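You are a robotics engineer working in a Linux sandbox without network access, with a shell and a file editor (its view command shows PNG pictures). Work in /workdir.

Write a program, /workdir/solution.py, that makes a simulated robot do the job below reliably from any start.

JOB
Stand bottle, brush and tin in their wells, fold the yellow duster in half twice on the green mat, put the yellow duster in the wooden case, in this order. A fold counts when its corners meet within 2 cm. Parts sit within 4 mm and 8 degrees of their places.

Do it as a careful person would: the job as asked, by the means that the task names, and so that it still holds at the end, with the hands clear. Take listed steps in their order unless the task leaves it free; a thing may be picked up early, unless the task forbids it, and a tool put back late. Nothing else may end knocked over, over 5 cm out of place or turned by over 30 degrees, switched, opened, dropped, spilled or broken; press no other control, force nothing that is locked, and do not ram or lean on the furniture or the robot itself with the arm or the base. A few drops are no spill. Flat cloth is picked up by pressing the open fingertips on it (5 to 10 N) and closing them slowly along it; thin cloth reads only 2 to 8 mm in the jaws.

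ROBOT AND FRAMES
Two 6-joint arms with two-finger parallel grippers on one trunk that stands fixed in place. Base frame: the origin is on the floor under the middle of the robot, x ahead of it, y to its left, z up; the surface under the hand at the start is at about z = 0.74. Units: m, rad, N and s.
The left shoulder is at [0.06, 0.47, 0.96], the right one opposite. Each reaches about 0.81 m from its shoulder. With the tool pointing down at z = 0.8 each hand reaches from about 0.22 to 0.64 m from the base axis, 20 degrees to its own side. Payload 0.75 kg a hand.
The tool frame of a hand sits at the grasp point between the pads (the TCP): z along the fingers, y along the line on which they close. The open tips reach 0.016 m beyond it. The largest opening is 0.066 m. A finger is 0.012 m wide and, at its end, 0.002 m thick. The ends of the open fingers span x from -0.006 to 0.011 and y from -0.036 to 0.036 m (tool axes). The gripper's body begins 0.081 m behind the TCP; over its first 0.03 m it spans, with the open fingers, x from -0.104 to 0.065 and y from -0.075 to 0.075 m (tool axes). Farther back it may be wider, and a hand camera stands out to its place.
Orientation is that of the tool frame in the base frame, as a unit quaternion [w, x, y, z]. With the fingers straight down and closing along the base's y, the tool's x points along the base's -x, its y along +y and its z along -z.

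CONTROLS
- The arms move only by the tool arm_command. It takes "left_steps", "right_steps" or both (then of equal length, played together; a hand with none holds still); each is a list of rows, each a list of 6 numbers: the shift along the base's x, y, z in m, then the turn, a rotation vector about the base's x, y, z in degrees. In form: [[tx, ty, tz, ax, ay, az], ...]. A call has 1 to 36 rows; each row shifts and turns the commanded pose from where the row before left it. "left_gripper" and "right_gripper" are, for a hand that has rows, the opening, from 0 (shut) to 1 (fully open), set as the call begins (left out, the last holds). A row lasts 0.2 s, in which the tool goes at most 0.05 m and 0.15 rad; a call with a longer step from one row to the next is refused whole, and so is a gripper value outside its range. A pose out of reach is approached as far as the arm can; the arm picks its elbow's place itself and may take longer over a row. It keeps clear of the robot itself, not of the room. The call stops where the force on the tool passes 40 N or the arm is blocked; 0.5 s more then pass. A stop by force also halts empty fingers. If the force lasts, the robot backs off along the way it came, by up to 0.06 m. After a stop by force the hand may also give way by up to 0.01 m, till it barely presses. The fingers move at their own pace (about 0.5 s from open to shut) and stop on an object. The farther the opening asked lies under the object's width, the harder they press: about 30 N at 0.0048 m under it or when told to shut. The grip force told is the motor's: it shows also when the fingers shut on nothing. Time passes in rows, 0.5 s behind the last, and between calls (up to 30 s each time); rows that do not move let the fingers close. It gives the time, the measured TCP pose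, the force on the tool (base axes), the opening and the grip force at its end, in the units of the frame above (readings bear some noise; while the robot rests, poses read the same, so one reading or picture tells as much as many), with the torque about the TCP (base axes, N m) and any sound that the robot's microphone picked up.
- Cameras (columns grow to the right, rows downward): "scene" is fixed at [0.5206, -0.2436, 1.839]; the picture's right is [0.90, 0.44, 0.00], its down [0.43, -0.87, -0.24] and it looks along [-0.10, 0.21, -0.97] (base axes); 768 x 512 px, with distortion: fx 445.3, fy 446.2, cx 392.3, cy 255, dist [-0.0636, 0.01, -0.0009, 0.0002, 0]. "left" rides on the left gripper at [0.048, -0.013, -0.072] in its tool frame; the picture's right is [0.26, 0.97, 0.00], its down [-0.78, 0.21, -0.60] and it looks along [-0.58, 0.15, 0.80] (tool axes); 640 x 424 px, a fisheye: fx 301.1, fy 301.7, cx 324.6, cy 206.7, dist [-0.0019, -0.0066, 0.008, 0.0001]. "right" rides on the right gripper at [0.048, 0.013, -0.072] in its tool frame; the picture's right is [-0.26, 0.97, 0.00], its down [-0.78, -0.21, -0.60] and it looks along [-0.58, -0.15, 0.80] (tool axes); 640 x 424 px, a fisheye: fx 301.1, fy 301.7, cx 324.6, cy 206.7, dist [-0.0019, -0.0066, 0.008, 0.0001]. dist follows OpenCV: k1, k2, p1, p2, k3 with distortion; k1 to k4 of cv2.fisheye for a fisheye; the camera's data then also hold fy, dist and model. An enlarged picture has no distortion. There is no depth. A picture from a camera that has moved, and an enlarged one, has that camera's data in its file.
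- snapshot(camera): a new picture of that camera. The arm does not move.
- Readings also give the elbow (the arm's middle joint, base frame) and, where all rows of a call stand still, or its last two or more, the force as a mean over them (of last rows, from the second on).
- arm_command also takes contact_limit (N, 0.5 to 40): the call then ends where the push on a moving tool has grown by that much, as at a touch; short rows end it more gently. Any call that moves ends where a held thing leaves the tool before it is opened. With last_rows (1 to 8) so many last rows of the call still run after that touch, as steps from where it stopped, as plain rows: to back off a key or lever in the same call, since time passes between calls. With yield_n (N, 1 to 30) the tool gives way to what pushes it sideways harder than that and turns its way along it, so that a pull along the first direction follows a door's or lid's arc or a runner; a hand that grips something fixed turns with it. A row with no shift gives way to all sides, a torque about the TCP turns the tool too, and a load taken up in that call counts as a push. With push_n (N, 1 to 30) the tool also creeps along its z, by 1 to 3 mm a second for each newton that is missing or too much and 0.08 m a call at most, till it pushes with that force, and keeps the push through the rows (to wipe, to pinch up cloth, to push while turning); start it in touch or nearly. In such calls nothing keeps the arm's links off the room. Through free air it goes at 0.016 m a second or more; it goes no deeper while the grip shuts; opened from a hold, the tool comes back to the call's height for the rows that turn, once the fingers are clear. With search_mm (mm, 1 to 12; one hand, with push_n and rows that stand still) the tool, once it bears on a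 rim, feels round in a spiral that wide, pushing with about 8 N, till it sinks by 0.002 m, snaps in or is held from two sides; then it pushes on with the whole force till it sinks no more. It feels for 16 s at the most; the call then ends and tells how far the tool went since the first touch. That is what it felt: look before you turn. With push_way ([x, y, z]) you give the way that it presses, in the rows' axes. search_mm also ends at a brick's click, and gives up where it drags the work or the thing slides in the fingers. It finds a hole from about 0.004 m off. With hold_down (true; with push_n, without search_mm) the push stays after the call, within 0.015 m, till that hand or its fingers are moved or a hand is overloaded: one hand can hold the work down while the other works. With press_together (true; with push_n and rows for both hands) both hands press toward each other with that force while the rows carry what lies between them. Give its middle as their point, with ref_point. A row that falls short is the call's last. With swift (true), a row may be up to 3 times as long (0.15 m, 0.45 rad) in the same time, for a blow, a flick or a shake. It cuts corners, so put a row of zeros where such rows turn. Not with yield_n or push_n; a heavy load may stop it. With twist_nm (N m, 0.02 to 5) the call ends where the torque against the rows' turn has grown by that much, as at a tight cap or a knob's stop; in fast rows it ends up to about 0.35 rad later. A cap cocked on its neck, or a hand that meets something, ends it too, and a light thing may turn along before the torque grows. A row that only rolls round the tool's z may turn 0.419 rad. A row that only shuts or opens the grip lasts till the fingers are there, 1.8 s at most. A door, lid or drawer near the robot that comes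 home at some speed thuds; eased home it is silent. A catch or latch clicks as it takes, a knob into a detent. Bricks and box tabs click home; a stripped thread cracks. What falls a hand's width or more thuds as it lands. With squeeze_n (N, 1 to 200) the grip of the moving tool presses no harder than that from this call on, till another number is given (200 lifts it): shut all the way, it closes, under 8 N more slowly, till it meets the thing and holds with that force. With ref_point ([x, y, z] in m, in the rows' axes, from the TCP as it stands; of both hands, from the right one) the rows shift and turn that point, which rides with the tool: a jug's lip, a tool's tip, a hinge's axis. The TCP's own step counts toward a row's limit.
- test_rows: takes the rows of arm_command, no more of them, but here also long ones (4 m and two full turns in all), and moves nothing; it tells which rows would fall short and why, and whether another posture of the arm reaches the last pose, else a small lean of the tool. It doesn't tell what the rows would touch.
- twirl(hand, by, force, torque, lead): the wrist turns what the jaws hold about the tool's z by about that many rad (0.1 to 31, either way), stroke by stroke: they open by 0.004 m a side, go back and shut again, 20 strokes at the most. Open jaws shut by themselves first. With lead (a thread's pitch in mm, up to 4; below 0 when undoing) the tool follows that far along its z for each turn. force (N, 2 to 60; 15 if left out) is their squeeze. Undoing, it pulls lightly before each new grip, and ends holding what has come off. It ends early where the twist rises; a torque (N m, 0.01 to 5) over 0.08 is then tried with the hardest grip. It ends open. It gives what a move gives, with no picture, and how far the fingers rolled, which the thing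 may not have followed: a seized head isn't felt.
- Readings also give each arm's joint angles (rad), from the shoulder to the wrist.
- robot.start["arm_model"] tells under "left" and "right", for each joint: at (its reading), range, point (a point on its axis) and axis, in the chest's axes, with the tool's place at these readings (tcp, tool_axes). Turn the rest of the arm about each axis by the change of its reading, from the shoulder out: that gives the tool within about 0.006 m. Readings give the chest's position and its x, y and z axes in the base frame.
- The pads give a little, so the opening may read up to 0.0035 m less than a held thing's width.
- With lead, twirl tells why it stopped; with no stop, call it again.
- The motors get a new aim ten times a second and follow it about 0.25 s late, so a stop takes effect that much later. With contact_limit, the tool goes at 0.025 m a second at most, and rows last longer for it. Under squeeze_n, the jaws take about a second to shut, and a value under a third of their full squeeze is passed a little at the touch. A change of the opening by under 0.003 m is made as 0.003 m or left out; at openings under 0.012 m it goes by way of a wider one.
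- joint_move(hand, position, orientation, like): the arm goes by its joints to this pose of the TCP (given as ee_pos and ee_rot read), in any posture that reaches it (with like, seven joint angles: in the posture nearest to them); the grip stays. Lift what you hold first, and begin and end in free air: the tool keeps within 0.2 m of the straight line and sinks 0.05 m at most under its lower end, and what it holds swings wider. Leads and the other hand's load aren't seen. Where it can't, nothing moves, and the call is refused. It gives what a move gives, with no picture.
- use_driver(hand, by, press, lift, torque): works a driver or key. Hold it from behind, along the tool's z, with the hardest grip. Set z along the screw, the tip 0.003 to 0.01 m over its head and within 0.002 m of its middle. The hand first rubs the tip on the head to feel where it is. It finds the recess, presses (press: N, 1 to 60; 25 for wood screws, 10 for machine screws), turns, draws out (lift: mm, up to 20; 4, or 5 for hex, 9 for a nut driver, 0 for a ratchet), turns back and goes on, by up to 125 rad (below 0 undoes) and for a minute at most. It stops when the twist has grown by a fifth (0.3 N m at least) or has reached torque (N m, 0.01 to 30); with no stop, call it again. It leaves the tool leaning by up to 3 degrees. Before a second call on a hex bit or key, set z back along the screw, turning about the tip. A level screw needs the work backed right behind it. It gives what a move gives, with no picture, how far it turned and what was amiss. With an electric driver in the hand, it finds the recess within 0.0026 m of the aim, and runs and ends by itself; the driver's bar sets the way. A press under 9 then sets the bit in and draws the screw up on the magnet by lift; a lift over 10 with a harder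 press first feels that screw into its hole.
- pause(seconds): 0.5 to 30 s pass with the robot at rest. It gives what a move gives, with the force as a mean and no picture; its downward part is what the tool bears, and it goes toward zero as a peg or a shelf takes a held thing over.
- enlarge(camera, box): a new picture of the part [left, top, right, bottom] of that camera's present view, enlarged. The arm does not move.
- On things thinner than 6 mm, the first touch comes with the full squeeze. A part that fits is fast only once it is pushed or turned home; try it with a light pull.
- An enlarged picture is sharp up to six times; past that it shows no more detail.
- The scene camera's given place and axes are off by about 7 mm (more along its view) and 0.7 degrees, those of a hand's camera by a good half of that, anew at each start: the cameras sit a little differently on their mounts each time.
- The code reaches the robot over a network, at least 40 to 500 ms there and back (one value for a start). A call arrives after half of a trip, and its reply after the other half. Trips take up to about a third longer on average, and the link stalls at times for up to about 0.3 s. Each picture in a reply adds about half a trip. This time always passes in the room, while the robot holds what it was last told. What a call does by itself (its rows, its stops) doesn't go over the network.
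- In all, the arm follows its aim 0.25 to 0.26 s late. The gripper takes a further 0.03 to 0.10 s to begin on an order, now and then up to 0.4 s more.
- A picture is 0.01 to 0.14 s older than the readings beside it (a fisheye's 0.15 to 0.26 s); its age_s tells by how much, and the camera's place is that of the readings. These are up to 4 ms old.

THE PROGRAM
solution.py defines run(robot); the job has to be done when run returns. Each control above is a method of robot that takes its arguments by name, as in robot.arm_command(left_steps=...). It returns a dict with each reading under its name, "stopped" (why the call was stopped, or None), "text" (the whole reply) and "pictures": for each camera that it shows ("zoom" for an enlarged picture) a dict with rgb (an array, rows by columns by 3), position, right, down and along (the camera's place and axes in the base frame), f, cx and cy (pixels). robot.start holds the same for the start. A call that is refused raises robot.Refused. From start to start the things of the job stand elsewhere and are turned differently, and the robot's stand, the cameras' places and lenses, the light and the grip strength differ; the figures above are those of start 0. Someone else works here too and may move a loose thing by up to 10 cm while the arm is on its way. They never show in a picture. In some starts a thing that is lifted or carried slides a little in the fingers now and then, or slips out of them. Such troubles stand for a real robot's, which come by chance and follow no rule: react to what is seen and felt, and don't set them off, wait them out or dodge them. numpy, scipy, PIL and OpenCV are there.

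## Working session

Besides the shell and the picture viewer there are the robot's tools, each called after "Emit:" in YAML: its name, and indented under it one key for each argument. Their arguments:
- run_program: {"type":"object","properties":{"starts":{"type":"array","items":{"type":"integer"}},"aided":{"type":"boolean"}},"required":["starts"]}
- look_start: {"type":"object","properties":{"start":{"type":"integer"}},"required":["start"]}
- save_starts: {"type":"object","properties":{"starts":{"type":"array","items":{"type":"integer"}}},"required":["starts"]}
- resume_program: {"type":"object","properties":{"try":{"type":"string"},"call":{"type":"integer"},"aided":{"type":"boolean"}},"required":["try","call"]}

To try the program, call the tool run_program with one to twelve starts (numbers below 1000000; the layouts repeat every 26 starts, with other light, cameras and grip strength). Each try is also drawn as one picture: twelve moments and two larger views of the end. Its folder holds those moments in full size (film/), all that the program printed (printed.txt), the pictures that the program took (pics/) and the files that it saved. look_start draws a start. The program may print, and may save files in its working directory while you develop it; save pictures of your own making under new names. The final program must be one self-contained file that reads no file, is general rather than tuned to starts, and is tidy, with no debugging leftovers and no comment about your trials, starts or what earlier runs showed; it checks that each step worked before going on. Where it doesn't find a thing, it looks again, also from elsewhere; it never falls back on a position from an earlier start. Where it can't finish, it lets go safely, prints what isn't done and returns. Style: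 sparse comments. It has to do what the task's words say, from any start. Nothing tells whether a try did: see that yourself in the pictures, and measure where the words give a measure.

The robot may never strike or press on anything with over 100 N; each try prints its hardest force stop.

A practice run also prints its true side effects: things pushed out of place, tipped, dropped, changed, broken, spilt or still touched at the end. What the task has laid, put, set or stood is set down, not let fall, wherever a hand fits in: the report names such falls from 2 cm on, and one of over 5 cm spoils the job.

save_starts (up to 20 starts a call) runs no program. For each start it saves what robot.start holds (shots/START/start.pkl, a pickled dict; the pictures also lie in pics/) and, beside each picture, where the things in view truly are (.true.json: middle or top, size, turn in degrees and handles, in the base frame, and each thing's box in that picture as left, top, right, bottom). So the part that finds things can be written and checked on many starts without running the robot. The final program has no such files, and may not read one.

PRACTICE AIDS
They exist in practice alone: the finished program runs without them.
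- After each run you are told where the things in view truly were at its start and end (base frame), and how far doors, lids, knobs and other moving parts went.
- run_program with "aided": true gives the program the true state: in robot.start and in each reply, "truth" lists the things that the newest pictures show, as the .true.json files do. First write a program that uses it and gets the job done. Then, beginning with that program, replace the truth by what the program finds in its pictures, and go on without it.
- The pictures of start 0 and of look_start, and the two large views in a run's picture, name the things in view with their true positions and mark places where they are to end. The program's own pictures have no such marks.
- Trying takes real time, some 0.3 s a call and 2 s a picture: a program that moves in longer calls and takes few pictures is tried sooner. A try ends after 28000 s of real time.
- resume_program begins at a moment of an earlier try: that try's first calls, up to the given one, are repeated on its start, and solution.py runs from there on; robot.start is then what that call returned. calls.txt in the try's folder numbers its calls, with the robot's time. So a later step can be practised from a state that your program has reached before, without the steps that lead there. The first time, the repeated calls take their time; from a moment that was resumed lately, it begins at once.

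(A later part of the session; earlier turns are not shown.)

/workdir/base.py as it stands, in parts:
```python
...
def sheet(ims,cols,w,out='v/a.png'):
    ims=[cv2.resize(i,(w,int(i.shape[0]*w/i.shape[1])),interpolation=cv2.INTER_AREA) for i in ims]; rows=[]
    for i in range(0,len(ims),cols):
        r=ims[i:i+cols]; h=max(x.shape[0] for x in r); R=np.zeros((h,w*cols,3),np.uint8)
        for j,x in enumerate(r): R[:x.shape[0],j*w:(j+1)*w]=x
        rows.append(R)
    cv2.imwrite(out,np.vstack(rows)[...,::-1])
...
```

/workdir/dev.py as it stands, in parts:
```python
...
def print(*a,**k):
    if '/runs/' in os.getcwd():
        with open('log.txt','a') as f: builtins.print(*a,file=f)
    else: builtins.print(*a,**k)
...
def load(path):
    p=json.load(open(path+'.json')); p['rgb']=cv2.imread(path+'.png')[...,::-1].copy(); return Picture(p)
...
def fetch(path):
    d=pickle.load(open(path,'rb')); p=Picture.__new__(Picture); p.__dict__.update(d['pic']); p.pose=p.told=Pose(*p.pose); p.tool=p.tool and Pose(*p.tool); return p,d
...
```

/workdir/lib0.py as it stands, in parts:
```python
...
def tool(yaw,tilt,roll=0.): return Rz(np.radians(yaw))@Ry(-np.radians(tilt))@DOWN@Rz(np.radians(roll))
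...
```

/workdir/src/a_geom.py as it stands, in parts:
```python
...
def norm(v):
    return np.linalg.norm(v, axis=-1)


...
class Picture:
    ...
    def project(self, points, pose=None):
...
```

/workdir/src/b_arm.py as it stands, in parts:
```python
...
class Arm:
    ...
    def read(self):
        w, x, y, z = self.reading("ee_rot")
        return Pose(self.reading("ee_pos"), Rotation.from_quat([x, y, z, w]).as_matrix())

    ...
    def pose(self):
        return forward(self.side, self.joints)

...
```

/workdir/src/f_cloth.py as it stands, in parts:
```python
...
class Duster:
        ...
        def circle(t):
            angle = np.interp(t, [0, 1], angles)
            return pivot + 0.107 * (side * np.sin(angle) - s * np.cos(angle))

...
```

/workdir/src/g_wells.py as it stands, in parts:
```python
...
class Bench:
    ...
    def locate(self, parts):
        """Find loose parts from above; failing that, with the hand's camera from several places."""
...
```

```bash
cd /workdir && cat src/c_fit.py src/d_survey.py
```

```text
# ---------------------------------------------------------------- fitting shapes to pictures

def tones(rgb):
    """Log red/green, log green/blue and log brightness."""
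    v = np.log(np.asarray(rgb, np.float32) + 6)
    return np.stack([v[..., 0] - v[..., 1], v[..., 1] - v[..., 2], v.mean(-1)], -1)


def sample(image, pixels):
    uv = np.asarray(pixels, np.float32)
    grid = uv.reshape(len(uv), -1, 2)
    out = cv2.remap(image, grid[..., 0], grid[..., 1], cv2.INTER_LINEAR, borderMode=cv2.BORDER_REPLICATE)
    return out.reshape(uv.shape[:-1] + image.shape[2:])


class Edges:
    """Points on a shape's edges, with their direction, a way into the shape and the tone step to expect."""

    def __init__(self):
        self.parts = []

    def add(self, points, along, inward, step, keep=True, either=0):
        rows = np.hstack([np.broadcast_to(v, points.shape) for v in (points, along, inward, step, either)])
        self.parts.append(rows[np.broadcast_to(keep, len(rows))])

    def table(self):
        return np.split(np.vstack(self.parts), [3, 6, 9], 1)


def strength(change, step):
    """A change of tone, weighed by the step expected and by the weights for a step either way."""
    return (change * step[..., :3]).sum(-1) + norm(change * step[..., 3:])


class Fit:
    def __init__(self, pose, info, share, count, error):
        self.pose, self.info, self.share, self.count, self.error = pose, info, share, count, error


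def seen_edges(pic, shape, pose, hidden):
    points, along, inward, step = shape(pose.inv() @ pic.pose.p).table()
    uv = pic.project(pose @ points)
    t = unit(pic.project(pose @ (points + 1e-4 * along)) - uv)
    n = t[:, ::-1] * [-1, 1]
    n *= np.sign(((pic.project(pose @ (points + 1e-4 * inward)) - uv) * n).sum(1))[:, None]
    keep = pic.holds(uv, 4) & ((pose @ points - pic.pose.p) @ pic.pose.R[:, 2] > 0.01)
    if hidden is not None:
        keep &= sample(hidden, uv) == 0
    return points[keep], uv[keep], n[keep], step[keep]


def pixel_slopes(pic, pose, points, uv, spread):
    return np.stack([pic.project(pose.nudged(s * 1e-3) @ points) - uv for s in spread.T], -1) * 1e3


def search_shape(pic, shape, pose, spread, hidden):
    """Cross-entropy search, coarse to fine, for the pose whose edges show the expected contrast."""
    rng = np.random.default_rng(0)
    k = spread.shape[1]
    mean, cov = np.zeros(k), np.eye(k)
    for _ in range(7):
        at = pose.nudged(spread @ mean)
        points, uv, n, step = seen_edges(pic, shape, at, hidden)
        if len(points) < 12:
            break
        few = slice(None, None, len(points) // 160 + 1)
        points, uv, n, step = points[few], uv[few], n[few], step[few]
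        slopes = pixel_slopes(pic, at, points, uv, spread)
        tries = rng.multivariate_normal(np.zeros(k), cov, 900)
        moves = np.einsum("ijk,mk->mij", slopes, tries)
        scale = np.clip(0.5 * np.sqrt(((moves * n).sum(-1) ** 2).mean()), 1.5, 12)
        image = tones(cv2.GaussianBlur(pic.rgb, (0, 0), scale / 2))
        contrast = sample(image, uv + moves + scale * n) - sample(image, uv + moves - scale * n)
        score = np.clip(strength(contrast, step), -0.3, 1).mean(1) - 0.002 * ((tries + mean) ** 2).sum(1)
        best = tries[np.argsort(-score)[:40]]
        mean, cov = mean + best.mean(0), 0.8 * np.cov(best.T).reshape(k, k) + 0.12 * cov
    return mean


def match_edges(image, uv, n, step, reach):
    """Offset along each normal of the nearest edge with the expected tone step; NaN where there is none."""
    s = np.arange(-reach - 2, reach + 2.25, 0.5)
    line = uv[:, None] + s[:, None] * n[:, None]
    side = n[:, None, ::-1] * [-1, 1]
    rgb = sum(sample(image, line + d * side) for d in (-1.5, -0.5, 0.5, 1.5)) / 4
    tone = tones(rgb)
    contrast = strength(tone[:, 8:] - tone[:, :-8], step[:, None])
    slope = norm(rgb[:, 6:-2] - rgb[:, 2:-6])
    s = s[4:-4]
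    peak = (slope[:, 1:-1] >= slope[:, :-2]) & (slope[:, 1:-1] > slope[:, 2:]) & (contrast[:, 1:-1] > 0.35)
    worth = np.minimum(contrast, 1.5) * np.sqrt(slope) * np.exp(-0.7 * (s / reach) ** 2)
    i, rows = np.where(peak, worth[:, 1:-1], -1).argmax(1) + 1, np.arange(len(uv))
    a, b, c = slope[rows, i - 1], slope[rows, i], slope[rows, i + 1]
    return np.where(peak.any(1), s[i] + 0.25 * (c - a) / np.maximum(2 * b - a - c, 1e-6), np.nan)


def fit_shape(pic, shape, pose, spread, hidden=None, search=True):
    """Fit a shape to a picture. The columns of spread are the likely shifts and turns of its pose."""
    spread = np.diag(spread) if np.ndim(spread) == 1 else spread
    spread = spread[:, norm(spread.T) > 0]
    u = search_shape(pic, shape, pose, spread, hidden) if search else np.zeros(spread.shape[1])
    image = cv2.GaussianBlur(pic.rgb.astype(np.float32), (0, 0), 0.7)
    for reach in (6, 4, 3, 2.5):
        at = pose.nudged(spread @ u)
        points, uv, n, step = seen_edges(pic, shape, at, hidden)
        offset = match_edges(image, uv, n, step, reach) if len(points) else np.zeros(0)
        found = np.isfinite(offset)
        if found.sum() < 8:
            return Fit(pose, np.zeros((6, 6)), 0.0, 0, np.inf)
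        full = np.einsum("ijk,ij->ik", pixel_slopes(pic, at, points, uv, np.eye(6) * 0.01), n)[found] * 100
        slopes, offset, du = full @ spread, offset[found], np.zeros(len(u))
        for width in np.array([1, 0.6, 0.4, 0.3]) * reach:
            weight = 0.25 / (1 + ((offset - slopes @ du) / width) ** 2) ** 2
            normal = slopes.T @ (slopes * weight[:, None]) + np.eye(len(u))
            du = np.linalg.solve(normal, slopes.T @ (weight * offset) - u)
        u = u + du
    left = np.abs(offset - slopes @ du)
    good = left < 1.5
    return Fit(pose.nudged(spread @ u), full.T @ (full * weight[:, None]), good.sum() / len(points),
               int(good.sum()), np.sqrt(np.mean(np.minimum(left, 1.5) ** 2)))


def sway(pic, pose, shift, turn):
    """The spread of a shape's seeming pose that comes from an uncertain camera."""
    spread = np.diag([shift] * 3 + [turn] * 3)
    spread[:3, 3:] = turn * np.cross(np.eye(3), pose.p - pic.pose.p).T
    return spread


# ---------------------------------------------------------------- shapes of the case and the parts

CASE_HALF, CASE_HIGH, WALL, FLOOR = np.array([0.13, 0.105]), 0.028, 0.006, 0.005
INSERT_X, INSERT_TOP = 0.0672, 0.019
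WELL_X = 0.097
WELL_Y = {"bottle": 0.0735, "brush": 0.0019, "tin": -0.0716}
PLAY = 0.0013
BOTTLE_R, TIN_R = 0.016, 0.02
BRUSH_HALF = np.array([0.04, 0.015])

WOOD_ON_MAT = np.array([3.0, 0, 0])
FOAM_ON_WOOD = np.array([-3.0, -2.5, -0.8])
LIGHTER = np.array([0, 0, 4.0])


def ring(radius, z, n=40):
    a = np.arange(n) * 2 * np.pi / n
    out = np.c_[np.cos(a), np.sin(a), 0 * a]
    return out * radius + UP * z, np.cross(UP, out), out


def rectangle(half, z, gap=0.004, trim=0.003):
    rows = []
    for k in range(4):
        out, along = flat(k * np.pi / 2), flat((k + 1) * np.pi / 2)
        length = half[1 - k % 2] - trim
        for s in np.linspace(-length, length, int(2 * length / gap) + 1):
            rows.append([out * half[k % 2] + along * s + UP * z, along, out])
    return np.array(rows).transpose(1, 0, 2)


def grazing(eye, points, along, out, radius):
    """The outline of a rounded edge whose axis runs through the points."""
    n = unit(np.cross(along, points - eye))
    n *= np.sign((n * out).sum(1))[:, None]
    return points + radius * n, n


RIM = rectangle(CASE_HALF - WALL / 2, CASE_HIGH - WALL / 2, 0.003, 0.008)
FOOT = rectangle(CASE_HALF - WALL / 2, WALL / 2, 0.004, 0.008)
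INSERT_HALF = np.array([(CASE_HALF[0] - WALL - INSERT_X) / 2, CASE_HALF[1] - WALL])
INSERT = rectangle(INSERT_HALF, INSERT_TOP, 0.002)
WELL_RIMS = {"bottle": ring(BOTTLE_R + PLAY, INSERT_TOP, 56), "tin": ring(TIN_R + PLAY, INSERT_TOP, 64),
             "brush": rectangle(BRUSH_HALF[::-1] + PLAY, INSERT_TOP, 0.002)}


def facing(eye, points, out):
    return (unit(eye - points) * out).sum(1)


def case_shape(eye, filled=()):
    edges = Edges()
    points, along, out = RIM
    outline, n = grazing(eye, points, along, out, WALL / 2)
    edges.add(outline, along, -n, WOOD_ON_MAT, facing(eye, outline, out) < -0.02)
    points, along, out = FOOT
    edges.add(grazing(eye, points, along, -UP, WALL / 2)[0], along, UP, WOOD_ON_MAT, facing(eye, points, out) > 0.1)

    def at_level(points, z):
        return points + (eye - points) * ((z - points[:, 2]) / (eye[2] - points[:, 2]))[:, None]

    def over_rim(points):
        return (np.abs(at_level(points, CASE_HIGH - 0.001)[:, :2]) < CASE_HALF - WALL + 1e-4).all(1)

    points, along, out = INSERT
    points = points + [INSERT_X + INSERT_HALF[0], 0, 0]
    front = (out[:, 0] < -0.5) & (facing(eye, points, out) > 0)
    edges.add(points, along, -out, FOAM_ON_WOOD, ~front & over_rim(points))
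    edges.add(points, along, -out, LIGHTER, front & (facing(eye, points, out) > 0.2) & over_rim(points))
    points = points - UP * (INSERT_TOP - FLOOR)
    edges.add(points, along, UP, FOAM_ON_WOOD, front & over_rim(points))

    for name, (points, along, out) in WELL_RIMS.items():
        if name in filled:
            continue
        middle = np.array([WELL_X, WELL_Y[name], 0])

        def within(p):
            if name == "brush":
                return (np.abs(p - middle)[:, :2] < BRUSH_HALF[::-1] + PLAY).all(1)
            return norm((p - middle)[:, :2]) < norm(points[0, :2])

        top = points + middle
        low = top - UP * (INSERT_TOP - FLOOR)
        on_floor = within(at_level(top, FLOOR))
        edges.add(top, along, out, FOAM_ON_WOOD, on_floor & over_rim(top))
        edges.add(top, along, out, LIGHTER, ~on_floor & (np.abs(facing(eye, top, out)) > 0.2) & over_rim(top))
        edges.add(low, along, out, FOAM_ON_WOOD, within(at_level(low, INSERT_TOP)) & over_rim(low))
    return edges


BLUE, RED = np.array([-1.0, -1.0, 0]), np.array([1.6, -0.4, 0])
PALE_WOOD, ANY_STEP = np.array([0, 1.0, 0.4]), np.array([2.0, 2.0, 1.2])
LABEL, SHOULDER_Z, NECK_R, CAP_R, CAP_Z = (0.0175, 0.0535), 0.057, 0.0085, 0.0096, (0.0695, 0.084)
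LID_R, BRUSH_ROUND = 0.018, 0.003


def bottle_shape(eye):
    edges = Edges()

    def past_cap(points):
        line = points[:, None] + unit(eye - points)[:, None] * np.linspace(0.002, 0.05, 17)[:, None]
        return ~((norm(line[..., :2]) < CAP_R + 0.001) & (line[..., 2] > CAP_Z[0]) & (line[..., 2] < CAP_Z[1])).any(1)

    for z, inward in ((0.002, UP), (LABEL[0], -UP), (LABEL[1], UP)):
        points, along, out = ring(BOTTLE_R + 0.0002, z, 56)
        edges.add(points, along, inward, BLUE, facing(eye, points, out) > 0.12)
    points, along, out = ring(BOTTLE_R, SHOULDER_Z, 56)
    slope = np.array([SHOULDER_Z - CAP_Z[0], NECK_R - BOTTLE_R])
    seen = (facing(eye, points, out) < 0) & (facing(eye, points, -slope[0] * out - slope[1] * UP) > 0)
    edges.add(points, along, -out, BLUE, seen & past_cap(points), ANY_STEP)
    points, along, out = ring(CAP_R, CAP_Z[0], 40)
    edges.add(points, along, -UP, BLUE - LIGHTER / 4, facing(eye, points, out) > 0.03)
    points, along, out = ring(CAP_R, CAP_Z[1], 40)
    edges.add(points, along, out, BLUE - LIGHTER / 2, facing(eye, points, out) < 0.03)
    return edges


def tin_shape(eye):
    edges = Edges()
    points, along, out = ring(LID_R, 0.034, 72)
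    edges.add(points, along, -out, RED, eye[2] > 0.034)
    return edges


def glaring_tin_shape(eye):
    edges = Edges()
    points, along, out = ring(TIN_R - 0.0006, 0.0335, 72)
    edges.add(points, along, -out, [0, -1.0, 1.5], eye[2] > 0.034)
    return edges


def brush_shape(eye):
    edges = Edges()
    middle, half = UP * 0.019, np.r_[BRUSH_HALF - [0.0006, 0.0003], 0.019] - BRUSH_ROUND
    for k in range(3):
        along, u, v = np.roll(np.eye(3), -k, 0)
        for a, b in ((u, v), (u, -v), (-u, v), (-u, -v)):
            points = middle + (a + b) * half + along * np.linspace(-half[k], half[k], int(half[k] / 0.001))[:, None]
            outline, n = grazing(eye, points, along, a + b, BRUSH_ROUND)
            edges.add(outline, along, -n, PALE_WOOD, (n @ a > 0) & (n @ b > 0), ANY_STEP)
    return edges


# ---------------------------------------------------------------- finding the case, and surveying the robot on it

def corners_of(middle, half):
    signs = np.array([[a, b, c] for a in (-1, 1) for b in (-1, 1) for c in (-1, 1)])
    return np.asarray(middle, float) + signs * half


class TopView:
    """A picture redrawn on a level plane; rows run along x, columns along y."""

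    def __init__(self, pic, low, high, z, cell):
        self.low, self.z, self.cell = np.array(low[:2], float), z, cell
        x, y = np.meshgrid(np.arange(low[0], high[0], cell), np.arange(low[1], high[1], cell), indexing="ij")
        self.points = np.stack([x, y, 0 * x + z], -1)
        self.pixels = pic.project(self.points)
        self.seen = pic.holds(self.pixels) & ((self.points - pic.pose.p) @ pic.pose.R[:, 2] > 0)
        self.rgb = sample(pic.rgb, self.pixels)

    def point(self, column, row):
        return np.r_[self.low + self.cell * np.array([row, column]), self.z]


def case_guesses(pic):
    view = TopView(pic, [0.1, -0.5], [0.9, 0.75], TABLE + INSERT_TOP, 0.004)
    red, warm, _ = tones(cv2.GaussianBlur(view.rgb, (0, 0), 0.7)).transpose(2, 0, 1)
    green = np.clip((0.1 - red) / 0.12, 0, 1)
    wood = np.clip((red + warm - 0.42) / 0.2, 0, 1) * np.clip((red - 0.15) / 0.1, 0, 1)
    foam = (1 - green) * np.clip((0.62 - red - warm) / 0.15, 0, 1)
    x, y = np.mgrid[-46:47, -46:47] * view.cell
    found = []
    for yaw in np.radians(np.arange(0, 360, 10)):
        u, v = x * np.cos(yaw) + y * np.sin(yaw), y * np.cos(yaw) - x * np.sin(yaw)
        out = np.maximum(np.abs(u) - CASE_HALF[0], np.abs(v) - CASE_HALF[1])
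        holes = (np.abs(u - WELL_X) < 0.019) & (np.abs(v) < 0.092)
        zones = [(1 - wood, (out > 0.005) & (out < 0.02)), (wood, (out < -0.008) & (u < INSERT_X - 0.006)),
                 (foam, (out < -WALL) & (u > INSERT_X) & ~holes)]
        score = sum(cv2.filter2D(m * view.seen, -1, (z / z.sum()).astype(np.float32), borderType=0) for m, z in zones)
        _, best, _, at = cv2.minMaxLoc(score)
        found.append((best, Pose(at_height(view.point(*at), TABLE), rot_z(yaw))))
    return [pose for _, pose in sorted(found, key=lambda f: -f[0])[:4]]


def level_spread(shift, turn):
    return np.array([shift, shift, 0, 0, 0, turn])


def finger_shape(eye):
    edges = Edges()
    lines = [([5.9, 28.1, 3], [-11.5, 32.9, -45], 22, [1, 0, 0]), ([14, 30.7, 3], [19.7, 42.7, -25], 22, [-1, 0, 0]),
             ([5.9, 28.1, 3], [14, 28.1, 3], 8, [0, 0, -1])]
    for mirror in ([1e-3, 1e-3, 1e-3], [1e-3, -1e-3, 1e-3]):
        for a, b, n, inward in lines:
            points = np.linspace(a, b, n + 2)[1:-1] * mirror
            edges.add(points, unit(points[1] - points[0]), inward, -0.6 * LIGHTER)
    return edges


def finger_mask(pic, width, grow=0.002):
    """Where the fingers hide the view of their hand's camera."""
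    mask = np.zeros(pic.rgb.shape[:2], np.uint8)
    blade = np.array([[-1.5, 0, 16], [8.5, 0, 16], [8.5, 2, 16], [-17, 0, -58], [-17, 25, -58], [19, 0, -40],
                      [19, 22, -40]]) / 1e3
    root = corners_of([0.009, 0.015, -0.053], [0.026, 0.012, 0.008])
    for mirror in ([1, 1, 1], [1, -1, 1]):
        for part in (blade, root):
            points = (part + [0, width / 2, 0]) * mirror
            points = (points[:, None] + corners_of([0, 0, 0], grow)).reshape(-1, 3)
            hull = cv2.convexHull(np.clip(pic.project(pic.tool @ points), -3e3, 3e3).astype(np.int32))
            cv2.fillConvexPoly(mask, hull, 255)
    return mask


class Survey:
    """Joint offsets, camera mounts and the case's place, adjusted together to all sights of the case."""

    SPREAD = np.r_[([0.015, 0.008, 0.008, 0.04, 0.02, 0.03] + [0.003] * 3 + [0.005] * 3) * 2,
                   [0.005] * 3, [0.008] * 3, 0.05, 0.05, 0.2]

    def __init__(self, rig, case):
        self.rig, self.first, self.case = rig, case, case
        self.sights, self.u = [], np.zeros(len(self.SPREAD))

    def add(self, pic, fit, arm=None, fingers=False):
        axes = np.kron(np.eye(2), pic.pose.R)
        doubt = np.linalg.inv(axes.T @ fit.info @ axes + np.eye(6)) + np.diag([0.0005] * 3 + [0.001] * 3) ** 2
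        weights = np.linalg.cholesky(np.linalg.inv(doubt)).T
        self.sights.append((arm, arm and pic.q, fingers, pic.pose.inv() @ fit.pose, weights))

    def unpack(self, u):
        x = u * self.SPREAD
        return ({arm: x[12 * i:12 * i + 12] for i, arm in enumerate(self.rig.arms)},
                self.rig.overview.told.nudged(x[24:30]), self.first.nudged(np.r_[x[30:32], 0, 0, 0, x[32]]))

    def misfit(self, u):
        errors, overview, case = self.unpack(u)
        out = [u]
        for arm, q, fingers, seen, weights in self.sights:
            camera = arm.mount.nudged(errors[arm][6:]) if arm else overview
            if arm and not fingers:
                camera = forward(arm.side, q + errors[arm][:6]) @ camera
            out.append(weights @ seen.gap(camera.inv() @ (Pose() if fingers else case)))
        return np.concatenate(out)

    def solve(self):
        self.u = least_squares(self.misfit, self.u, loss="soft_l1", f_scale=2.5, max_nfev=12).x
        errors, self.rig.overview.pose, self.case = self.unpack(self.u)
        for arm, x in errors.items():
            arm.q = arm.q + x[:6] - arm.offsets
            arm.offsets, arm.mount_error = x[:6], x[6:]

    def views(self, arm, count=5):
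        """Reachable poses, as unlike as can be, from which the hand sees the case."""
        rng = np.random.default_rng(0)
        options = []
        for _ in range(700):
            axes = tool_axes(rng.uniform(-1.7, 1.7), rng.uniform(-0.15, 0.5)) @ rot_z(rng.uniform(-0.3, 0.3))
            sight = axes @ arm.mount.R @ unit(np.array([0, -0.33, 1]))
            eye = self.case @ [0.02, 0, 0] + rng.uniform(-0.04, 0.04, 3) * [1, 1, 0]
            eye = eye + sight * rng.uniform(0.21, 0.3) / min(sight[2], -0.1)
            pose = Pose(eye - axes @ arm.mount.p, axes)
            q = inverse(arm.side, pose)
            if slack(q) > 0.1 and pose.p[2] > TABLE + 0.14 and pose.p[0] > 0.27 and sight[2] < -0.55:
                options.append(q)
        options, chosen = np.array(options), []
        while len(options) and len(chosen) < count:
            others = np.array(chosen or [options.mean(0)])
            chosen.append(options[norm(options[:, None] - others).min(1).argmax()])
        return [forward(arm.side, q) for q in sorted(chosen, key=lambda q: q[5])]

    def run(self):
        pic = self.rig.look(self.case @ corners_of([0, 0, 0.015], [0.15, 0.12, 0.015]))
        fit = fit_shape(pic, case_shape, self.case, sway(pic, self.case, 0.005, 0.008))
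        if fit.share > 0.4:
            self.add(pic, fit)
        for arm in self.rig.arms[::-1]:
            for pose in self.views(arm):
                self.rig.travel({arm: pose}, rest=1)
                pic = arm.look()
                fit = fit_shape(pic, case_shape, self.case, sway(pic, self.case, 0.008, 0.045), pic.hidden)
                if fit.share > 0.55 and fit.count > 150:
                    self.add(pic, fit, arm)
                fit = fit_shape(pic, finger_shape, pic.tool, sway(pic, pic.tool, 0.003, 0.004))
                if fit.share > 0.8:
                    self.add(pic, fit, arm, fingers=True)
            self.solve()
            self.rig.park(arm)


def find_case(rig):
    pic = rig.look()
    fits = [fit_shape(pic, case_shape, pose, level_spread(0.008, 0.08)) for pose in case_guesses(pic)]
    best = max(fits, key=lambda fit: fit.share)
    return best.pose if best.share > 0.4 else None
```

```bash
cd /workdir && cat runs/048_start18/log.txt | cut -c1-140; echo ----; cat runs/051_start7/log.txt | cut -c1-140; echo ---; cat runs/048_start7/log.txt | cut -c1-140; echo; tail -12 runs/051_start7/calls.txt | cut -c1-200; grep -h -A3 -B3 "left the tool" runs/039_start24/log.txt runs/040_start0/log.txt runs/040_start3/log.txt | cut -c1-140
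```

```text
case 0.91 [0, 0] 0.6
work [360, 68]
tin 1.5/0
shut 38.3 [1, 0, -2]
carried 19 38.3
wall 0.97 [0, 0, 3] [-127, -3]
case 0.80 [0, 0] 1.2
bottle 1.3/32
shut 30.6 [-1, -1, 3]
STOP row 1 (left hand): the held thing left the tool; the commanded pose is now the 
carried 59 0.0
SLIPPED T[-220, -76, 5]/0
bottle 1.3/32
shut 30.6 [0, 0, -1]
STOP row 9 (left hand): the held thing left the tool; the commanded pose is now the 
carried 59 0.0
SLIPPED T[-133, -26, 31]/90
found bottle None None
found bottle (0.3, 0.25) None
found bottle (0.52, 0.25) None
found bottle (0.3, 0.45) None
found bottle (0.52, 0.45) None
found bottle (0.3, 0.05) None
found bottle (0.52, 0.05) None
EXC Trouble('not found: bottle') [('run', 1613), ('retry', 1610), ('locate', 1292)]
----
case 0.95 [0, 0] 0.1
work [360, 106]
wall 0.94 [1, 1, -1] [-127, -3]
case 0.94 [3, 0] 0.1
bottle 1.3/8
shut 30.8 [2, 0, 1]
carried 60 30.8
[1, -1, -21] [2, 11, 13, 13, 13] > [1, 0, 1] 0
brush 0.8/0
shut 29.2 [0, 0, 0]
STOP row 6 (left hand): the held thing left the tool; the commanded pose is now the 
SLIPPED T[1, -256, 9]/90
brush 0.8/0
see 0.62 [0, 1, -10]
shut 37.2 [-2, 0, -1]
brush 0.8/0
see 0.61 [-1, 0, -7]
shut 37.2 [1, -1, -1]
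brush 0.8/0
see 0.59 [0, 1, -10]
shut 37.2 [-1, -1, -1]
brush 0.8/0
see 0.60 [-1, 0, -7]
shut 37.2 [-1, 0, -2]
brush 0.8/0
see 0.54 [-1, 1, -8]
shut 37.2 [1, -1, 0]
EXC Trouble('the brush could not be picked up') [('<lambda>', 1622), ('insert', 1467), ('take', 1356)]
---
case 0.95 [0, 0] 0.1
work [360, 106]
wall 0.94 [1, 1, -1] [-127, -4]
case 0.94 [3, -1] -0.5
bottle 1.3/8
shut 30.8 [1, 1, 0]
carried 60 30.8
[0, -1, -22] > [0, 0, 1] 0
brush 0.8/0
shut 29.2 [-1, 0, 0]
carried 120 29.2
[2, 0, -21] > [-1, 1, 3] 2
tin 0.5/0
shut 38.4 [1, 0, -2]
carried 61 38.4
[-1, -1, -18] > [6, -3, 13] 2
[0, 1, -21] > [-2, 1, -1] 1
END [(0, 0), (0, 0), (0, 0)]

116 169.3 s snapshot
117 171.1 s arm_command
118 171.2 s snapshot
119 173.3 s arm_command
120 173.4 s snapshot
121 174.3 s arm_command
122 176.2 s arm_command
123 178.4 s arm_command
124 180.6 s arm_command
125 183.6 s arm_command
126 183.7 s snapshot
127 184.6 s enlarge
work [360, 92] ['bottle', 'brush'] 0.6
bottle plan 1.50 1.49 tilt 0 -38 -30
shut w29.9 F23 [0, -9, 0] 0
STOP row 6 (left hand): the held thing left the tool; the commanded pose is now the 
carried h0.02 w0.0
brush plan 1.39 1.45 tilt 0 -141 0
shut w29.5 F22 [-1, -13, 0] 0
--
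slid [-8, 9] -1
bottle plan 1.50 1.44 tilt 0 -24 -46
shut w25.0 F30 [2, 6, 0] 0
STOP row 1 (left hand): the held thing left the tool; the commanded pose is now the 
carried h0.04 w0.0
servo [([-72, -97, 5], 0), ([-72, -97, 5], 0), ([-72, -97, 5], 0), ([-72, -97, 5], 0)] sank -4
in [72, 97, -5] 0
--
in [0, 0, 0] 0
brush plan 0.76 0.61 tilt -16 141 89
shut w29.0 F33 [-1, 9, 0] 0
STOP row 5 (left hand): the held thing left the tool; the commanded pose is now the 
carried h0.12 w0.0
servo [([-71, -157, 5], 0), ([-71, -157, 5], 0), ([-71, -157, 5], 0), ([-71, -157, 5], 0)] sank -30
in [71, 157, -5] 0
```

```bash
cd /workdir && ls runs/048_start18 runs/051_start7; cat base.py | head -20; python3 - <<'E'
exec(open('base.py').read())
ims=[]
for f in ['runs/048_start18/locateNone.pkl','runs/051_start7/locateNone.pkl']:
    p,d=fetch(f); ims.append(p.rgb)
sheet(ims,2,900)
E
```

```text
runs/048_start18:
bottle04_see.pkl
bottle05_see.pkl
bottle06_see.pkl
bottle07_see.pkl
bottle08_see.pkl
bottle09_see.pkl
calls.txt
film
film.png
locate(0.3, 0.05).pkl
locate(0.3, 0.25).pkl
locate(0.3, 0.45).pkl
locate(0.52, 0.05).pkl
locate(0.52, 0.25).pkl
locate(0.52, 0.45).pkl
locateNone.pkl
log.txt
pics
printed.txt
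solution.py
tin01_see.pkl
tin02_see.pkl
tin03_see.pkl

runs/051_start7:
bottle01_see.pkl
bottle02_see.pkl
bottle03_see.pkl
bottle04_over.pkl
bottle05_over.pkl
bottle06_over.pkl
brush07_see.pkl
brush08_see.pkl
brush09_see.pkl
brush10_see.pkl
brush11_see.pkl
brush12_see.pkl
brush13_see.pkl
brush14_see.pkl
brush15_see.pkl
brush16_see.pkl
brush17_see.pkl
brush18_see.pkl
brush19_see.pkl
brush20_see.pkl
brush21_see.pkl
brush22_see.pkl
brush23_see.pkl
brush24_see.pkl
calls.txt
film
film.png
locateNone.pkl
log.txt
pics
printed.txt
solution.py
for _f in sorted(__import__('glob').glob('src/[a-y]_*.py'))+['dev.py']: exec(open('/workdir/'+_f).read())
np.set_printoptions(linewidth=200,suppress=True,precision=4)
def draw(pic,shape,pose,hidden=None,im=None,k=1):
    if im is None: im=cv2.resize(pic.rgb,None,fx=k,fy=k,interpolation=cv2.INTER_CUBIC)
    pts,uv,n,step=seen_edges(pic,shape,pose,hidden)
    if len(uv)==0: return im
    off=match_edges(cv2.GaussianBlur(pic.rgb.astype(np.float32),(0,0),.7),uv,n,step,2.5)
    for p,o in zip(uv,off): cv2.circle(im,tuple(np.round(((p+.5)*k-.5)*8).astype(int)),9,(0,255,255) if abs(o)<1 else (255,0,255),-1,cv2.LINE_AA,3)
    return im
def sheet(ims,cols,w,out='v/a.png'):
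    ims=[cv2.resize(i,(w,int(i.shape[0]*w/i.shape[1])),interpolation=cv2.INTER_AREA) for i in ims]; rows=[]
    for i in range(0,len(ims),cols):
        r=ims[i:i+cols]; h=max(x.shape[0] for x in r); R=np.zeros((h,w*cols,3),np.uint8)
        for j,x in enumerate(r): R[:x.shape[0],j*w:(j+1)*w]=x
        rows.append(R)
    cv2.imwrite(out,np.vstack(rows)[...,::-1])
import glob
class A: pass
def replay(f):
    p,d=fetch(f); b=Bench.__new__(Bench); b.parts=all_parts(); b.n=0; b.case=Pose(*d['case']); b.arm=A(); b.arm.look=lambda:p
```

```bash
cd /workdir && python3 - <<'E'
exec(open('base.py').read())
ims=[]
for f in ['runs/051_start7/brush08_see.pkl','runs/051_start7/brush10_see.pkl','runs/051_start7/brush11_see.pkl','runs/048_start18/locate(0.3, 0.05).pkl','runs/048_start18/locateNone.pkl','runs/051_start7/locateNone.pkl']:
    p,d=fetch(f); ims.append(p.rgb)
sheet(ims,3,640)
E
python3 -c "
import json,glob
d=json.load(open(glob.glob('/workdir/shots/0/pics/*scene.true.json')[0]))
print(json.dumps(d)[:2500])"
```

```text
{"time_s": 0.0, "things": [{"name": "fluid bottle", "centre": [0.514, 0.292, 0.782], "size": [0.032, 0.032, 0.084], "yaw": -84.0, "tilt": 0, "foot_top_z": [0.74, 0.824], "box": [473, 159, 490, 181]}, {"name": "record brush", "centre": [0.303, 0.301, 0.759], "size": [0.08, 0.03, 0.038], "yaw": 68.0, "tilt": 0, "foot_top_z": [0.74, 0.778], "box": [397, 123, 425, 153]}, {"name": "putty tin", "centre": [0.591, 0.306, 0.757], "size": [0.04, 0.04, 0.034], "yaw": -131.0, "tilt": 0, "foot_top_z": [0.74, 0.774], "box": [501, 171, 519, 190]}, {"name": "yellow duster", "centre": [0.525, -0.204, 0.74], "corners": [[0.382, -0.331, 0.741], [0.634, -0.359, 0.741], [0.659, -0.071, 0.743], [0.407, -0.043, 0.741]], "top_z": 0.743, "own_corners": [[0.407, -0.043, 0.741], [0.382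, -0.331, 0.741], [0.634, -0.359, 0.741], [0.659, -0.071, 0.743]], "lies_open": 1.0, "box": [328, 269, 476, 428]}, {"name": "green mat", "top": [0.435, -0.03, 0.74], "size": [0.7, 0.53], "yaw": 90.0}, {"name": "wooden case", "top": [0.496, 0.11, 0.745], "size": [0.196, 0.188], "yaw": -90.0}, {"name": "wooden case", "centre": [0.525, 0.11, 0.755], "size": [0.21, 0.26, 0.03], "yaw": -90.0, "tilt": 0, "foot_top_z": [0.74, 0.77], "box": [403, 178, 520, 294]}]}
```

View /workdir/v/a.png

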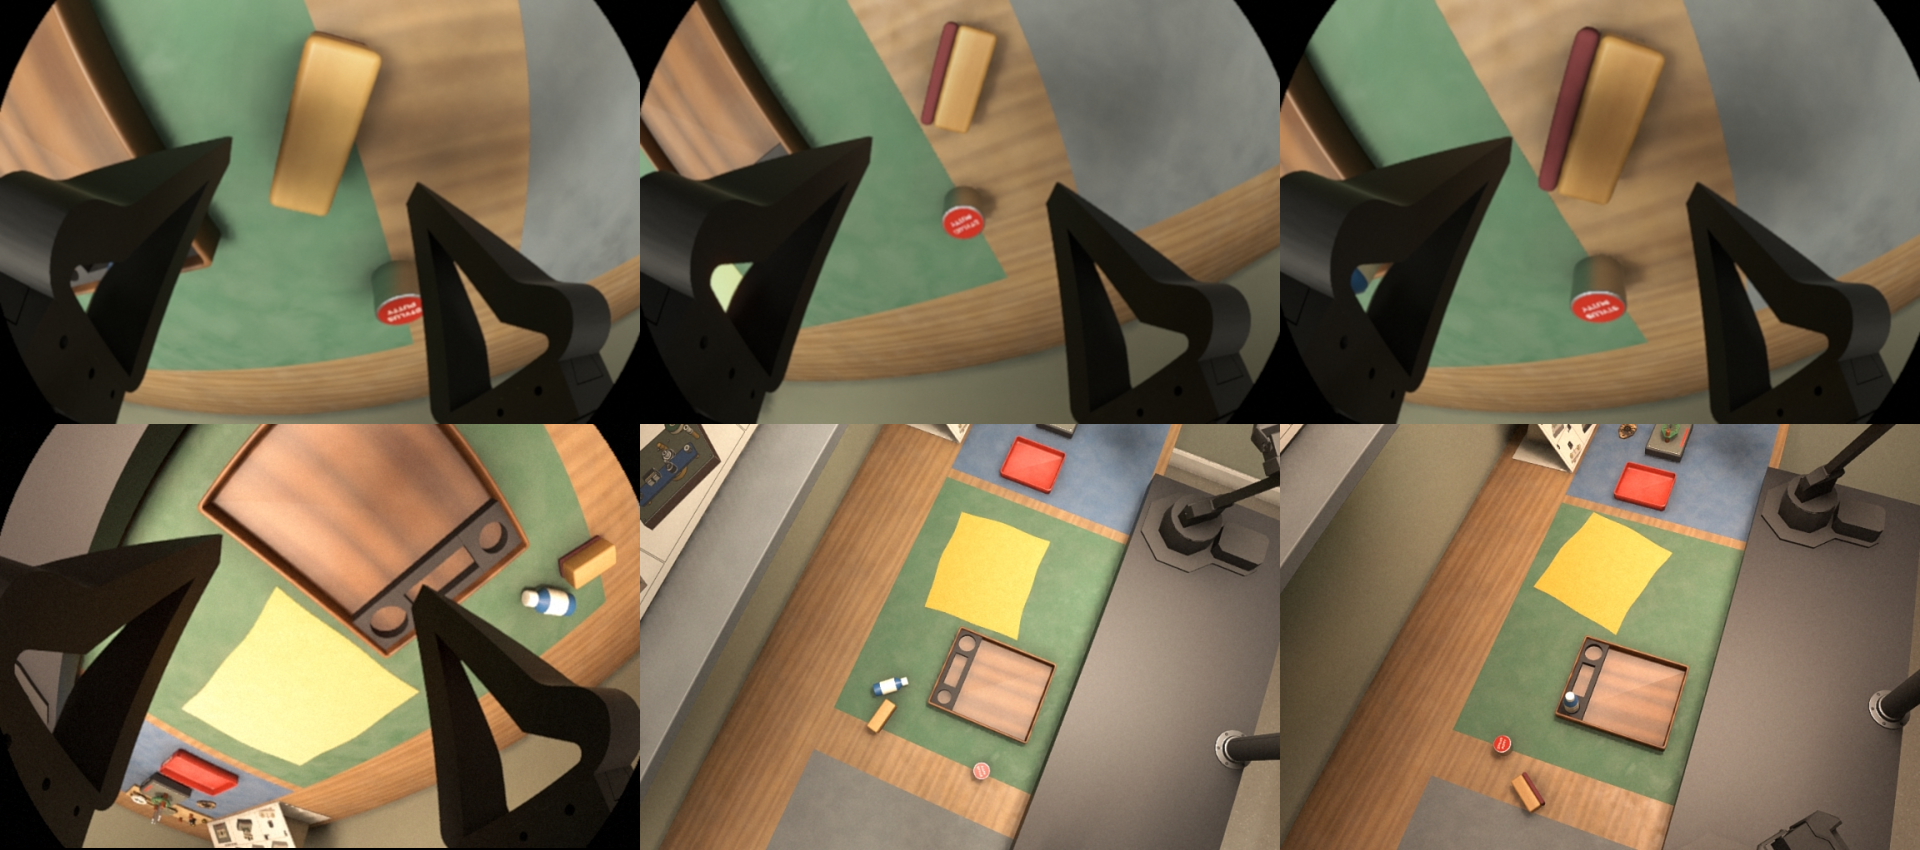

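```bash
cd /workdir && cat runs/048_start5/log.txt | cut -c1-140; for r in runs/05[0-3]_start*; do echo "== $r"; grep -E "^(bottle|brush|tin|\[|END|EXC|STOP|PARTS)" $r/log.txt | cut -c1-90 | tr '\n' '|'; echo; done | cut -c1-520
```

```text
case 0.78 [0, 0] 0.0
work [420, 130]
wall 0.88 [2, -3, 0] [-127, 27]
case 0.63 [2, 2] -0.1
bottle 1.3/32
shut 30.8 [-2, 0, 0]
carried 58 30.8
[2, -1, -20] > [-1, 1, 0] 1
brush -1.3/0
shut 0.0 [3, -1, 60]
brush -1.3/0
shut 0.0 [37, 5, 83]
brush -1.3/0
see 0.00 [0, 0, 0]
brush -1.3/0
see 0.00 [0, 0, 0]
brush -1.3/0
see 0.00 [0, 0, 0]
EXC Trouble('the brush could not be picked up') [('<lambda>', 1613), ('insert', 1458), ('take', 1357)]
== runs/050_start10
bottle 1.3/-8|[0, 0, -19] 8 > [0, -2, -3] 0|brush 0.8/0|[-1, -1, -20] 8 > [-1, 5, 14] 1|[0, -2, -18] 5 > [-1, 1, 5] 3|[2, -1, -17] 6 > [-3, 1, 7] 1|[0, -1, -19] 4 > [-1, 5, 15] 1|tin 0.5/0|tin 0.4/16|[2, -1, -20] 4 > [-5, -4, 2] 1|END [(0, 0), (-4, 56), (0, 0)]|
== runs/050_start13
tin 1.5/0|tin 1.5/0|bottle 1.3/-16|[-1, -1, -21] 7 > [-1, -2, -3] 1|brush 0.8/0|[0, -1, -22] 2 > [0, 1, 2] 1|tin 0.5/0|[-2, 2, -20] 8 > [1, 0, -1] 0|END [(0, 0), (0, 0), (0, 0)]|
== runs/050_start16
tin 1.5/0|bottle 1.4/-16|[0, -1, -20] 7 > [0, -2, -2] 1|brush 0.8/0|[2, -1, -21] 4 > [0, 0, 0] 0|tin 0.5/0|[-1, -1, -16] 8 > [0, -2, 0] 1|END [(0, 0), (0, 0), (0, 0)]|
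== runs/050_start6
bottle 1.5/0|brush 1.5/0|bottle 1.4/-16|[0, 1, -19] 8 > [4, 0, -3] 1|brush 0.7/0|[2, -1, -17] 5 > [-1, 1, 3] 3|tin 0.4/-8|[-3, -2, -21] 8 > [-4, -1, 5] 1|[2, 2, -18] 8 > [0, 0, -1] 0|END [(0, 0), (0, 0), (0, 0)]|
== runs/051_start10
bottle 1.3/-8|[-3, 1, -21] [7, 13, 15, 17, 17] > [0, -2, -3] 1|brush 0.8/0|brush 0.8/0|[-1, -3, -18] [5, 9, 10, 10, 14] > [-1, 1, 4] 3|tin 0.5/0|[-4, 2, -34] [7, 10, 10, 10, 9] > [-1, -1, 0] 1|END [(0, 0), (0, 0), (0, 0)]|
== runs/051_start14
brush 1.4/0|bottle 1.2/0|[0, 0, -20] [1, 11, 12, 12, 12] > [2, -1, 2] 0|brush 0.8/0|[0, 2, -17] [10, 12, 14, 14, 15] > [1, 0, 0] 0|tin 0.2/16|tin 0.2/16|[-1, 2, -16] [8, 14, 14, 14, 11] > [3, -1, -1] 0|END [(0, 0), (0, 0), (0, 0)]|
== runs/051_start25
tin 1.5/0|bottle 1.4/-16|[-4, 1, -21] [8, 16, 17, 17, 18] > [-3, 0, -4] 1|brush 0.8/0|[2, -3, -18] [5, 17, 17, 17, 17] > [1, 0, 0] 1|tin 0.2/0|[2, -1, -17] [4, 10, 13, 12, 14] > [-2, -1, 1] 1|END [(0, 0), (0, 0), (0, 0)]|
== runs/051_start7
bottle 1.3/8|[1, -1, -21] [2, 11, 13, 13, 13] > [1, 0, 1] 0|brush 0.8/0|STOP row 6 (left hand): the held thing left the tool; the commanded pose is now the |brush 0.8/0|brush 0.8/0|brush 0.8/0|brush 0.8/0|brush 0.8/0|EXC Trouble('the brush could not be picked up') [('<lambda>', 1622), ('insert', 1467), ('t|
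== runs/052_start10
bottle 1.3/-8|[0, 1, -20] [7, 9, 15, 16, 15] > [0, -1, -3] 0|brush 0.8/0|[2, -3, -17] [3, 6, 11, 14, 16] > [-1, 1, 2] 1|tin 0.4/0|tin 0.4/0|[-3, 0, -21] [5, 10, 14, 14, 15] > [0, -3, -1] 0|PARTS|EXC Trouble('the case is not in sight') [('run', 1664), ('slide', 1583), ('see_case', 1303|
== runs/052_start2
bottle 1.2/0|[3, 0, -17] [5, 12, 15, 15, 12] > [-1, -1, -1] 0|brush 0.8/0|[1, 1, -18] [5, 7, 12, 14, 14] > [-1, 2, 3] 3|tin 0.5/0|[0, -1, -18] [6, 7, 12, 11, 11] > [1, -1, -2] 0|PARTS|EXC Trouble('the case is not in sight') [('run', 1664), ('slide', 1583), ('see_case', 1303|
== runs/052_start22
bottle 1.3/32|[-1, 1, -18] [5, 13, 16, 17, 16] > [-1, 1, 1] 2|brush 0.8/0|[0, 0, -20] [6, 9, 11, 11, 11] > [0, 3, 14] 1|[1, -1, -18] [4, 4, 8, 10, 10] > [0, 1, 4] 1|tin 0.5/0|[0, 1, -22] [6, 14, 14, 11, 11] > [1, 0, -1] 1|PARTS|EXC Trouble('the case is not in sight') [('run', 1664), ('slide', 1583), ('see_case', 1303|
== runs/052_start3
tin 1.5/-8|bottle 1.2/0|[2, 0, -15] [3, 8, 9, 9, 9] > [1, -2, 4] 0|brush 0.6/-16|[0, 0, -21] [8, 14, 14, 14, 15] > [0, 0, 0] 2|tin 0.5/0|[-1, 3, -20] [8, 14, 15, 15, 15] > [1, -1, -1] 1|PARTS|EXC Trouble('the case is not in sight') [('run', 1664), ('slide', 1583), ('see_case', 1303|
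== runs/053_start10
bottle 1.3/-8|[-3, 1, -20] [7, 14, 16, 17, 17] > [0, -2, -4] 1|brush 0.8/0|[0, 0, -20] [2, 4, 7, 8, 8] > [-1, 4, 15] 1|[-1, 1, -16] [7, 8, 9, 14, 14] > [-3, 0, 6] 1|[1, -3, -18] [3, 4, 4, 4, 7] > [2, 1, 15] 3|[-1, -3, -23] [-1, -1, 1, 2, 2] > [-2, 4, 16] 3|tin 0.5/0|[2, 3, -17] [4, 8, 9, 10, 13] > [7, -1, 2] 3|PARTS|STOP row 1 (right hand): the force on the tool passed its limit at 40 N (the reading|EXC Trouble("the duster's lower corners are not in sight") [('run', 1678), ('run', 1667), |
== runs/053_start2
bottle 1.2/0|[1, 2, -20] [5, 11, 14, 14, 12] > [0, -2, 0] 0|brush 0.8/0|STOP row 1 (left hand): the force on the tool passed its limit at 42 N (the readings|brush -0.1/0|[0, 0, -21] [4, 5, 10, 12, 13] > [-2, 2, 5] 1|[-1, -2, -21] [2, 5, 5, 5, 8] > [6, 0, 12] 1|[2, -2, -19] [1, 1, 1, 1, 2] > [8, 1, 11] 3|[-1, 0, -19] [4, 5, 6, 8, 14] > [0, 0, 3] 2|tin 0.5/0|[0, 1, -20] [11, 14, 14, 14, 12] > [2, 0, 2] 1|PARTS|STOP row 1 (left hand): the force on the tool passed its limit at 40 N (the readings|
== runs/053_start22
bottle 1.3/32|[1, 0, -18] [10, 13, 13, 13, 13] > [-1, 1, 1] 2|brush 0.8/0|[1, -4, -20] [4, 8, 10, 10, 15] > [0, 1, 0] 0|tin 0.5/0|[0, 0, -19] [5, 4, 13, 13, 13] > [1, -1, 2] 1|PARTS|
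== runs/053_start3
tin 1.5/-8|bottle 1.2/0|[-3, 1, -24] [-5, -5, -4, -4, -4] > [1, -3, 17] 1|[-1, 1, -18] [-1, 0, 0, 0, 1] > [7, -5, 17] 1|[-7, -5, -26] [-7, -7, -4, -4, -4] > [-20, -8, 14] 2|[0, 3, -17] [7, 12, 14, 15, 14] > [0, -2, -1] 1|brush 0.6/-16|[0, 0, -19] [5, 7, 13, 16, 16] > [1, 1, 1] 0|tin 0.5/0|[-1, 1, -17] [5, 12, 12, 14, 14] > [1, 0, -1] 1|PARTS|EXC Trouble("the duster's corners could not be picked up") [('run', 1678), ('run', 1669), |
```

```bash
cd /workdir && python3 - <<'E'
import json,numpy as np
for s in range(26):
    d=json.load(open(f'shots/{s}/pics/000_scene.true.json'))['things']
    g=lambda n:next((t for t in d if t['name']==n and 'centre' in t),None)
    k=np.array(g('yellow duster')['own_corners']); m=next(t for t in d if t['name']=='green mat')['top']
    print(s,*[f"{n[-5:]}({t['centre'][0]:.2f},{t['centre'][1]:.2f},{t['yaw']:.0f})" if t else '-' for n in('fluid bottle','record brush','putty tin') for t in[g(n)]],
      'A %.2f B %.2f'%(np.linalg.norm(k[0,:2]-[.06,.47]),np.linalg.norm(k[1,:2]-[.06,-.47])),'Bmat %.0f Cmat %.0f'%tuple((k[1:3,1]-m[1]+.35)*1e3),'xmax %.0f'%((m[0]+.265-k[:,0].max())*1e3))
E
ls shots/5/pics
```

```text
0 ottle(0.51,0.29,-84) brush(0.30,0.30,68) y tin(0.59,0.31,-131) A 0.62 B 0.35 Bmat 49 Cmat 21 xmax 41
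1 ottle(0.63,0.31,-109) brush(0.31,0.30,137) y tin(0.46,0.30,-156) A 0.65 B 0.36 Bmat -5 Cmat 15 xmax 42
2 ottle(0.62,0.41,-1) brush(0.52,0.41,-2) y tin(0.31,0.38,-145) A 0.57 B 0.46 Bmat 9 Cmat 84 xmax -17
3 ottle(0.60,0.37,158) brush(0.69,0.35,141) y tin(0.31,0.31,151) A 0.58 B 0.34 Bmat 21 Cmat 7 xmax 75
4 ottle(0.69,0.30,83) brush(0.47,0.32,152) y tin(0.35,0.30,133) A 0.64 B 0.42 Bmat 16 Cmat 83 xmax -8
5 ottle(0.70,0.24,128) brush(0.22,0.20,-72) y tin(0.56,0.28,-22) A 0.66 B 0.43 Bmat 6 Cmat 68 xmax -25
6 ottle(0.39,0.06,27) brush(0.54,0.22,1) y tin(0.29,0.17,-77) A 0.75 B 0.33 Bmat 61 Cmat -33 xmax 28
7 ottle(0.60,0.26,-57) brush(0.43,0.31,-35) y tin(0.57,0.32,-83) A 0.62 B 0.34 Bmat 69 Cmat 5 xmax 32
8 ottle(0.70,0.26,22) brush(0.58,0.41,-168) y tin(0.47,0.43,88) A 0.55 B 0.39 Bmat -7 Cmat 50 xmax 45
9 ottle(0.64,0.26,-30) brush(0.51,0.29,8) y tin(0.32,0.16,-118) A 0.66 B 0.36 Bmat -21 Cmat 15 xmax 35
10 ottle(0.64,0.43,54) brush(0.48,0.42,15) y tin(0.57,0.39,-39) A 0.56 B 0.42 Bmat 56 Cmat 16 xmax 9
11 ottle(0.49,0.27,-45) brush(0.58,0.25,-162) y tin(0.40,0.24,63) A 0.64 B 0.27 Bmat 69 Cmat 1 xmax 73
12 ottle(0.65,0.26,36) brush(0.48,0.30,175) y tin(0.28,0.19,169) A 0.61 B 0.31 Bmat 52 Cmat 2 xmax 69
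13 ottle(0.66,0.30,-94) brush(0.47,0.37,-27) y tin(0.35,0.29,-169) A 0.58 B 0.35 Bmat 23 Cmat 20 xmax 78
14 ottle(0.56,0.27,-86) brush(0.32,0.13,-114) y tin(0.41,0.21,-65) A 0.65 B 0.27 Bmat 30 Cmat 10 xmax 106
15 ottle(0.66,0.28,-31) brush(0.48,0.31,45) y tin(0.34,0.22,174) A 0.63 B 0.33 Bmat -13 Cmat 51 xmax 69
16 ottle(0.30,0.29,-12) brush(0.62,0.30,-163) y tin(0.32,0.18,95) A 0.62 B 0.36 Bmat 43 Cmat 25 xmax 38
17 ottle(0.44,0.23,60) brush(0.56,0.28,-19) y tin(0.28,0.10,50) A 0.64 B 0.32 Bmat 47 Cmat 52 xmax 79
18 ottle(0.68,0.21,67) brush(0.58,0.24,87) y tin(0.29,0.10,-62) A 0.61 B 0.33 Bmat 73 Cmat 84 xmax 82
19 ottle(0.70,0.21,-117) brush(0.53,0.24,25) y tin(0.28,0.20,29) A 0.64 B 0.29 Bmat 64 Cmat 16 xmax 70
20 ottle(0.48,0.26,15) brush(0.62,0.29,131) y tin(0.31,0.20,34) A 0.64 B 0.42 Bmat 19 Cmat 95 xmax -9
21 ottle(0.60,0.29,77) brush(0.47,0.27,14) y tin(0.31,0.21,138) A 0.62 B 0.38 Bmat 82 Cmat 32 xmax -1
22 ottle(0.70,0.24,-169) brush(0.37,0.36,133) y tin(0.46,0.34,44) A 0.59 B 0.40 Bmat 60 Cmat 27 xmax 14
23 ottle(0.69,0.40,-106) brush(0.60,0.39,67) y tin(0.38,0.31,149) A 0.57 B 0.44 Bmat 23 Cmat 42 xmax 49
24 ottle(0.46,0.17,-23) brush(0.29,0.10,39) y tin(0.57,0.23,11) A 0.71 B 0.32 Bmat 49 Cmat 4 xmax 26
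25 ottle(0.53,0.26,-79) brush(0.62,0.28,-165) y tin(0.34,0.20,70) A 0.67 B 0.36 Bmat -30 Cmat -4 xmax 32
000_left.json
000_left.png
000_left.true.json
000_right.json
000_right.png
000_right.true.json
000_scene.json
000_scene.png
000_scene.true.json
```

```bash
cd /workdir && ls runs/048_start5 | tr '\n' ' '; python3 - <<'E'
exec(open('base.py').read())
ims=[]
for f in sorted(glob.glob('runs/048_start5/brush*_see.pkl'))[:5]:
    p,d=fetch(f); im=p.rgb.copy()
    for x,z,c in [(.18,.74,(255,0,0)),(.18,.83,(0,255,255)),(.17,.74,(255,0,255))]:
        P=np.array([[x,y,z] for y in np.linspace(0,.4,60)]); P=P[(P-p.pose.p)@p.pose.R[:,2]>0]
        for uv in p.project(P): cv2.circle(im,tuple(uv.astype(int).tolist()),1,c,-1)
    print(p.tool.p); ims.append(((im/255.)**.6*255).astype(np.uint8))
ims.append(load('shots/5/pics/000_scene').rgb)
sheet(ims,3,640)
E
```

```text
bottle01_see.pkl bottle02_see.pkl bottle03_see.pkl bottle04_over.pkl bottle05_over.pkl bottle06_over.pkl brush07_see.pkl brush08_see.pkl brush09_see.pkl brush10_see.pkl brush11_see.pkl brush12_see.pkl brush13_see.pkl brush14_see.pkl brush15_see.pkl calls.txt film film.png locateNone.pkl log.txt pics printed.txt solution.py [0.2126 0.2086 0.9057]
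[0.2152 0.2026 0.8407]
[0.215  0.2031 0.8403]
[0.2186 0.2312 0.9245]
[0.199  0.2353 0.8572]
```

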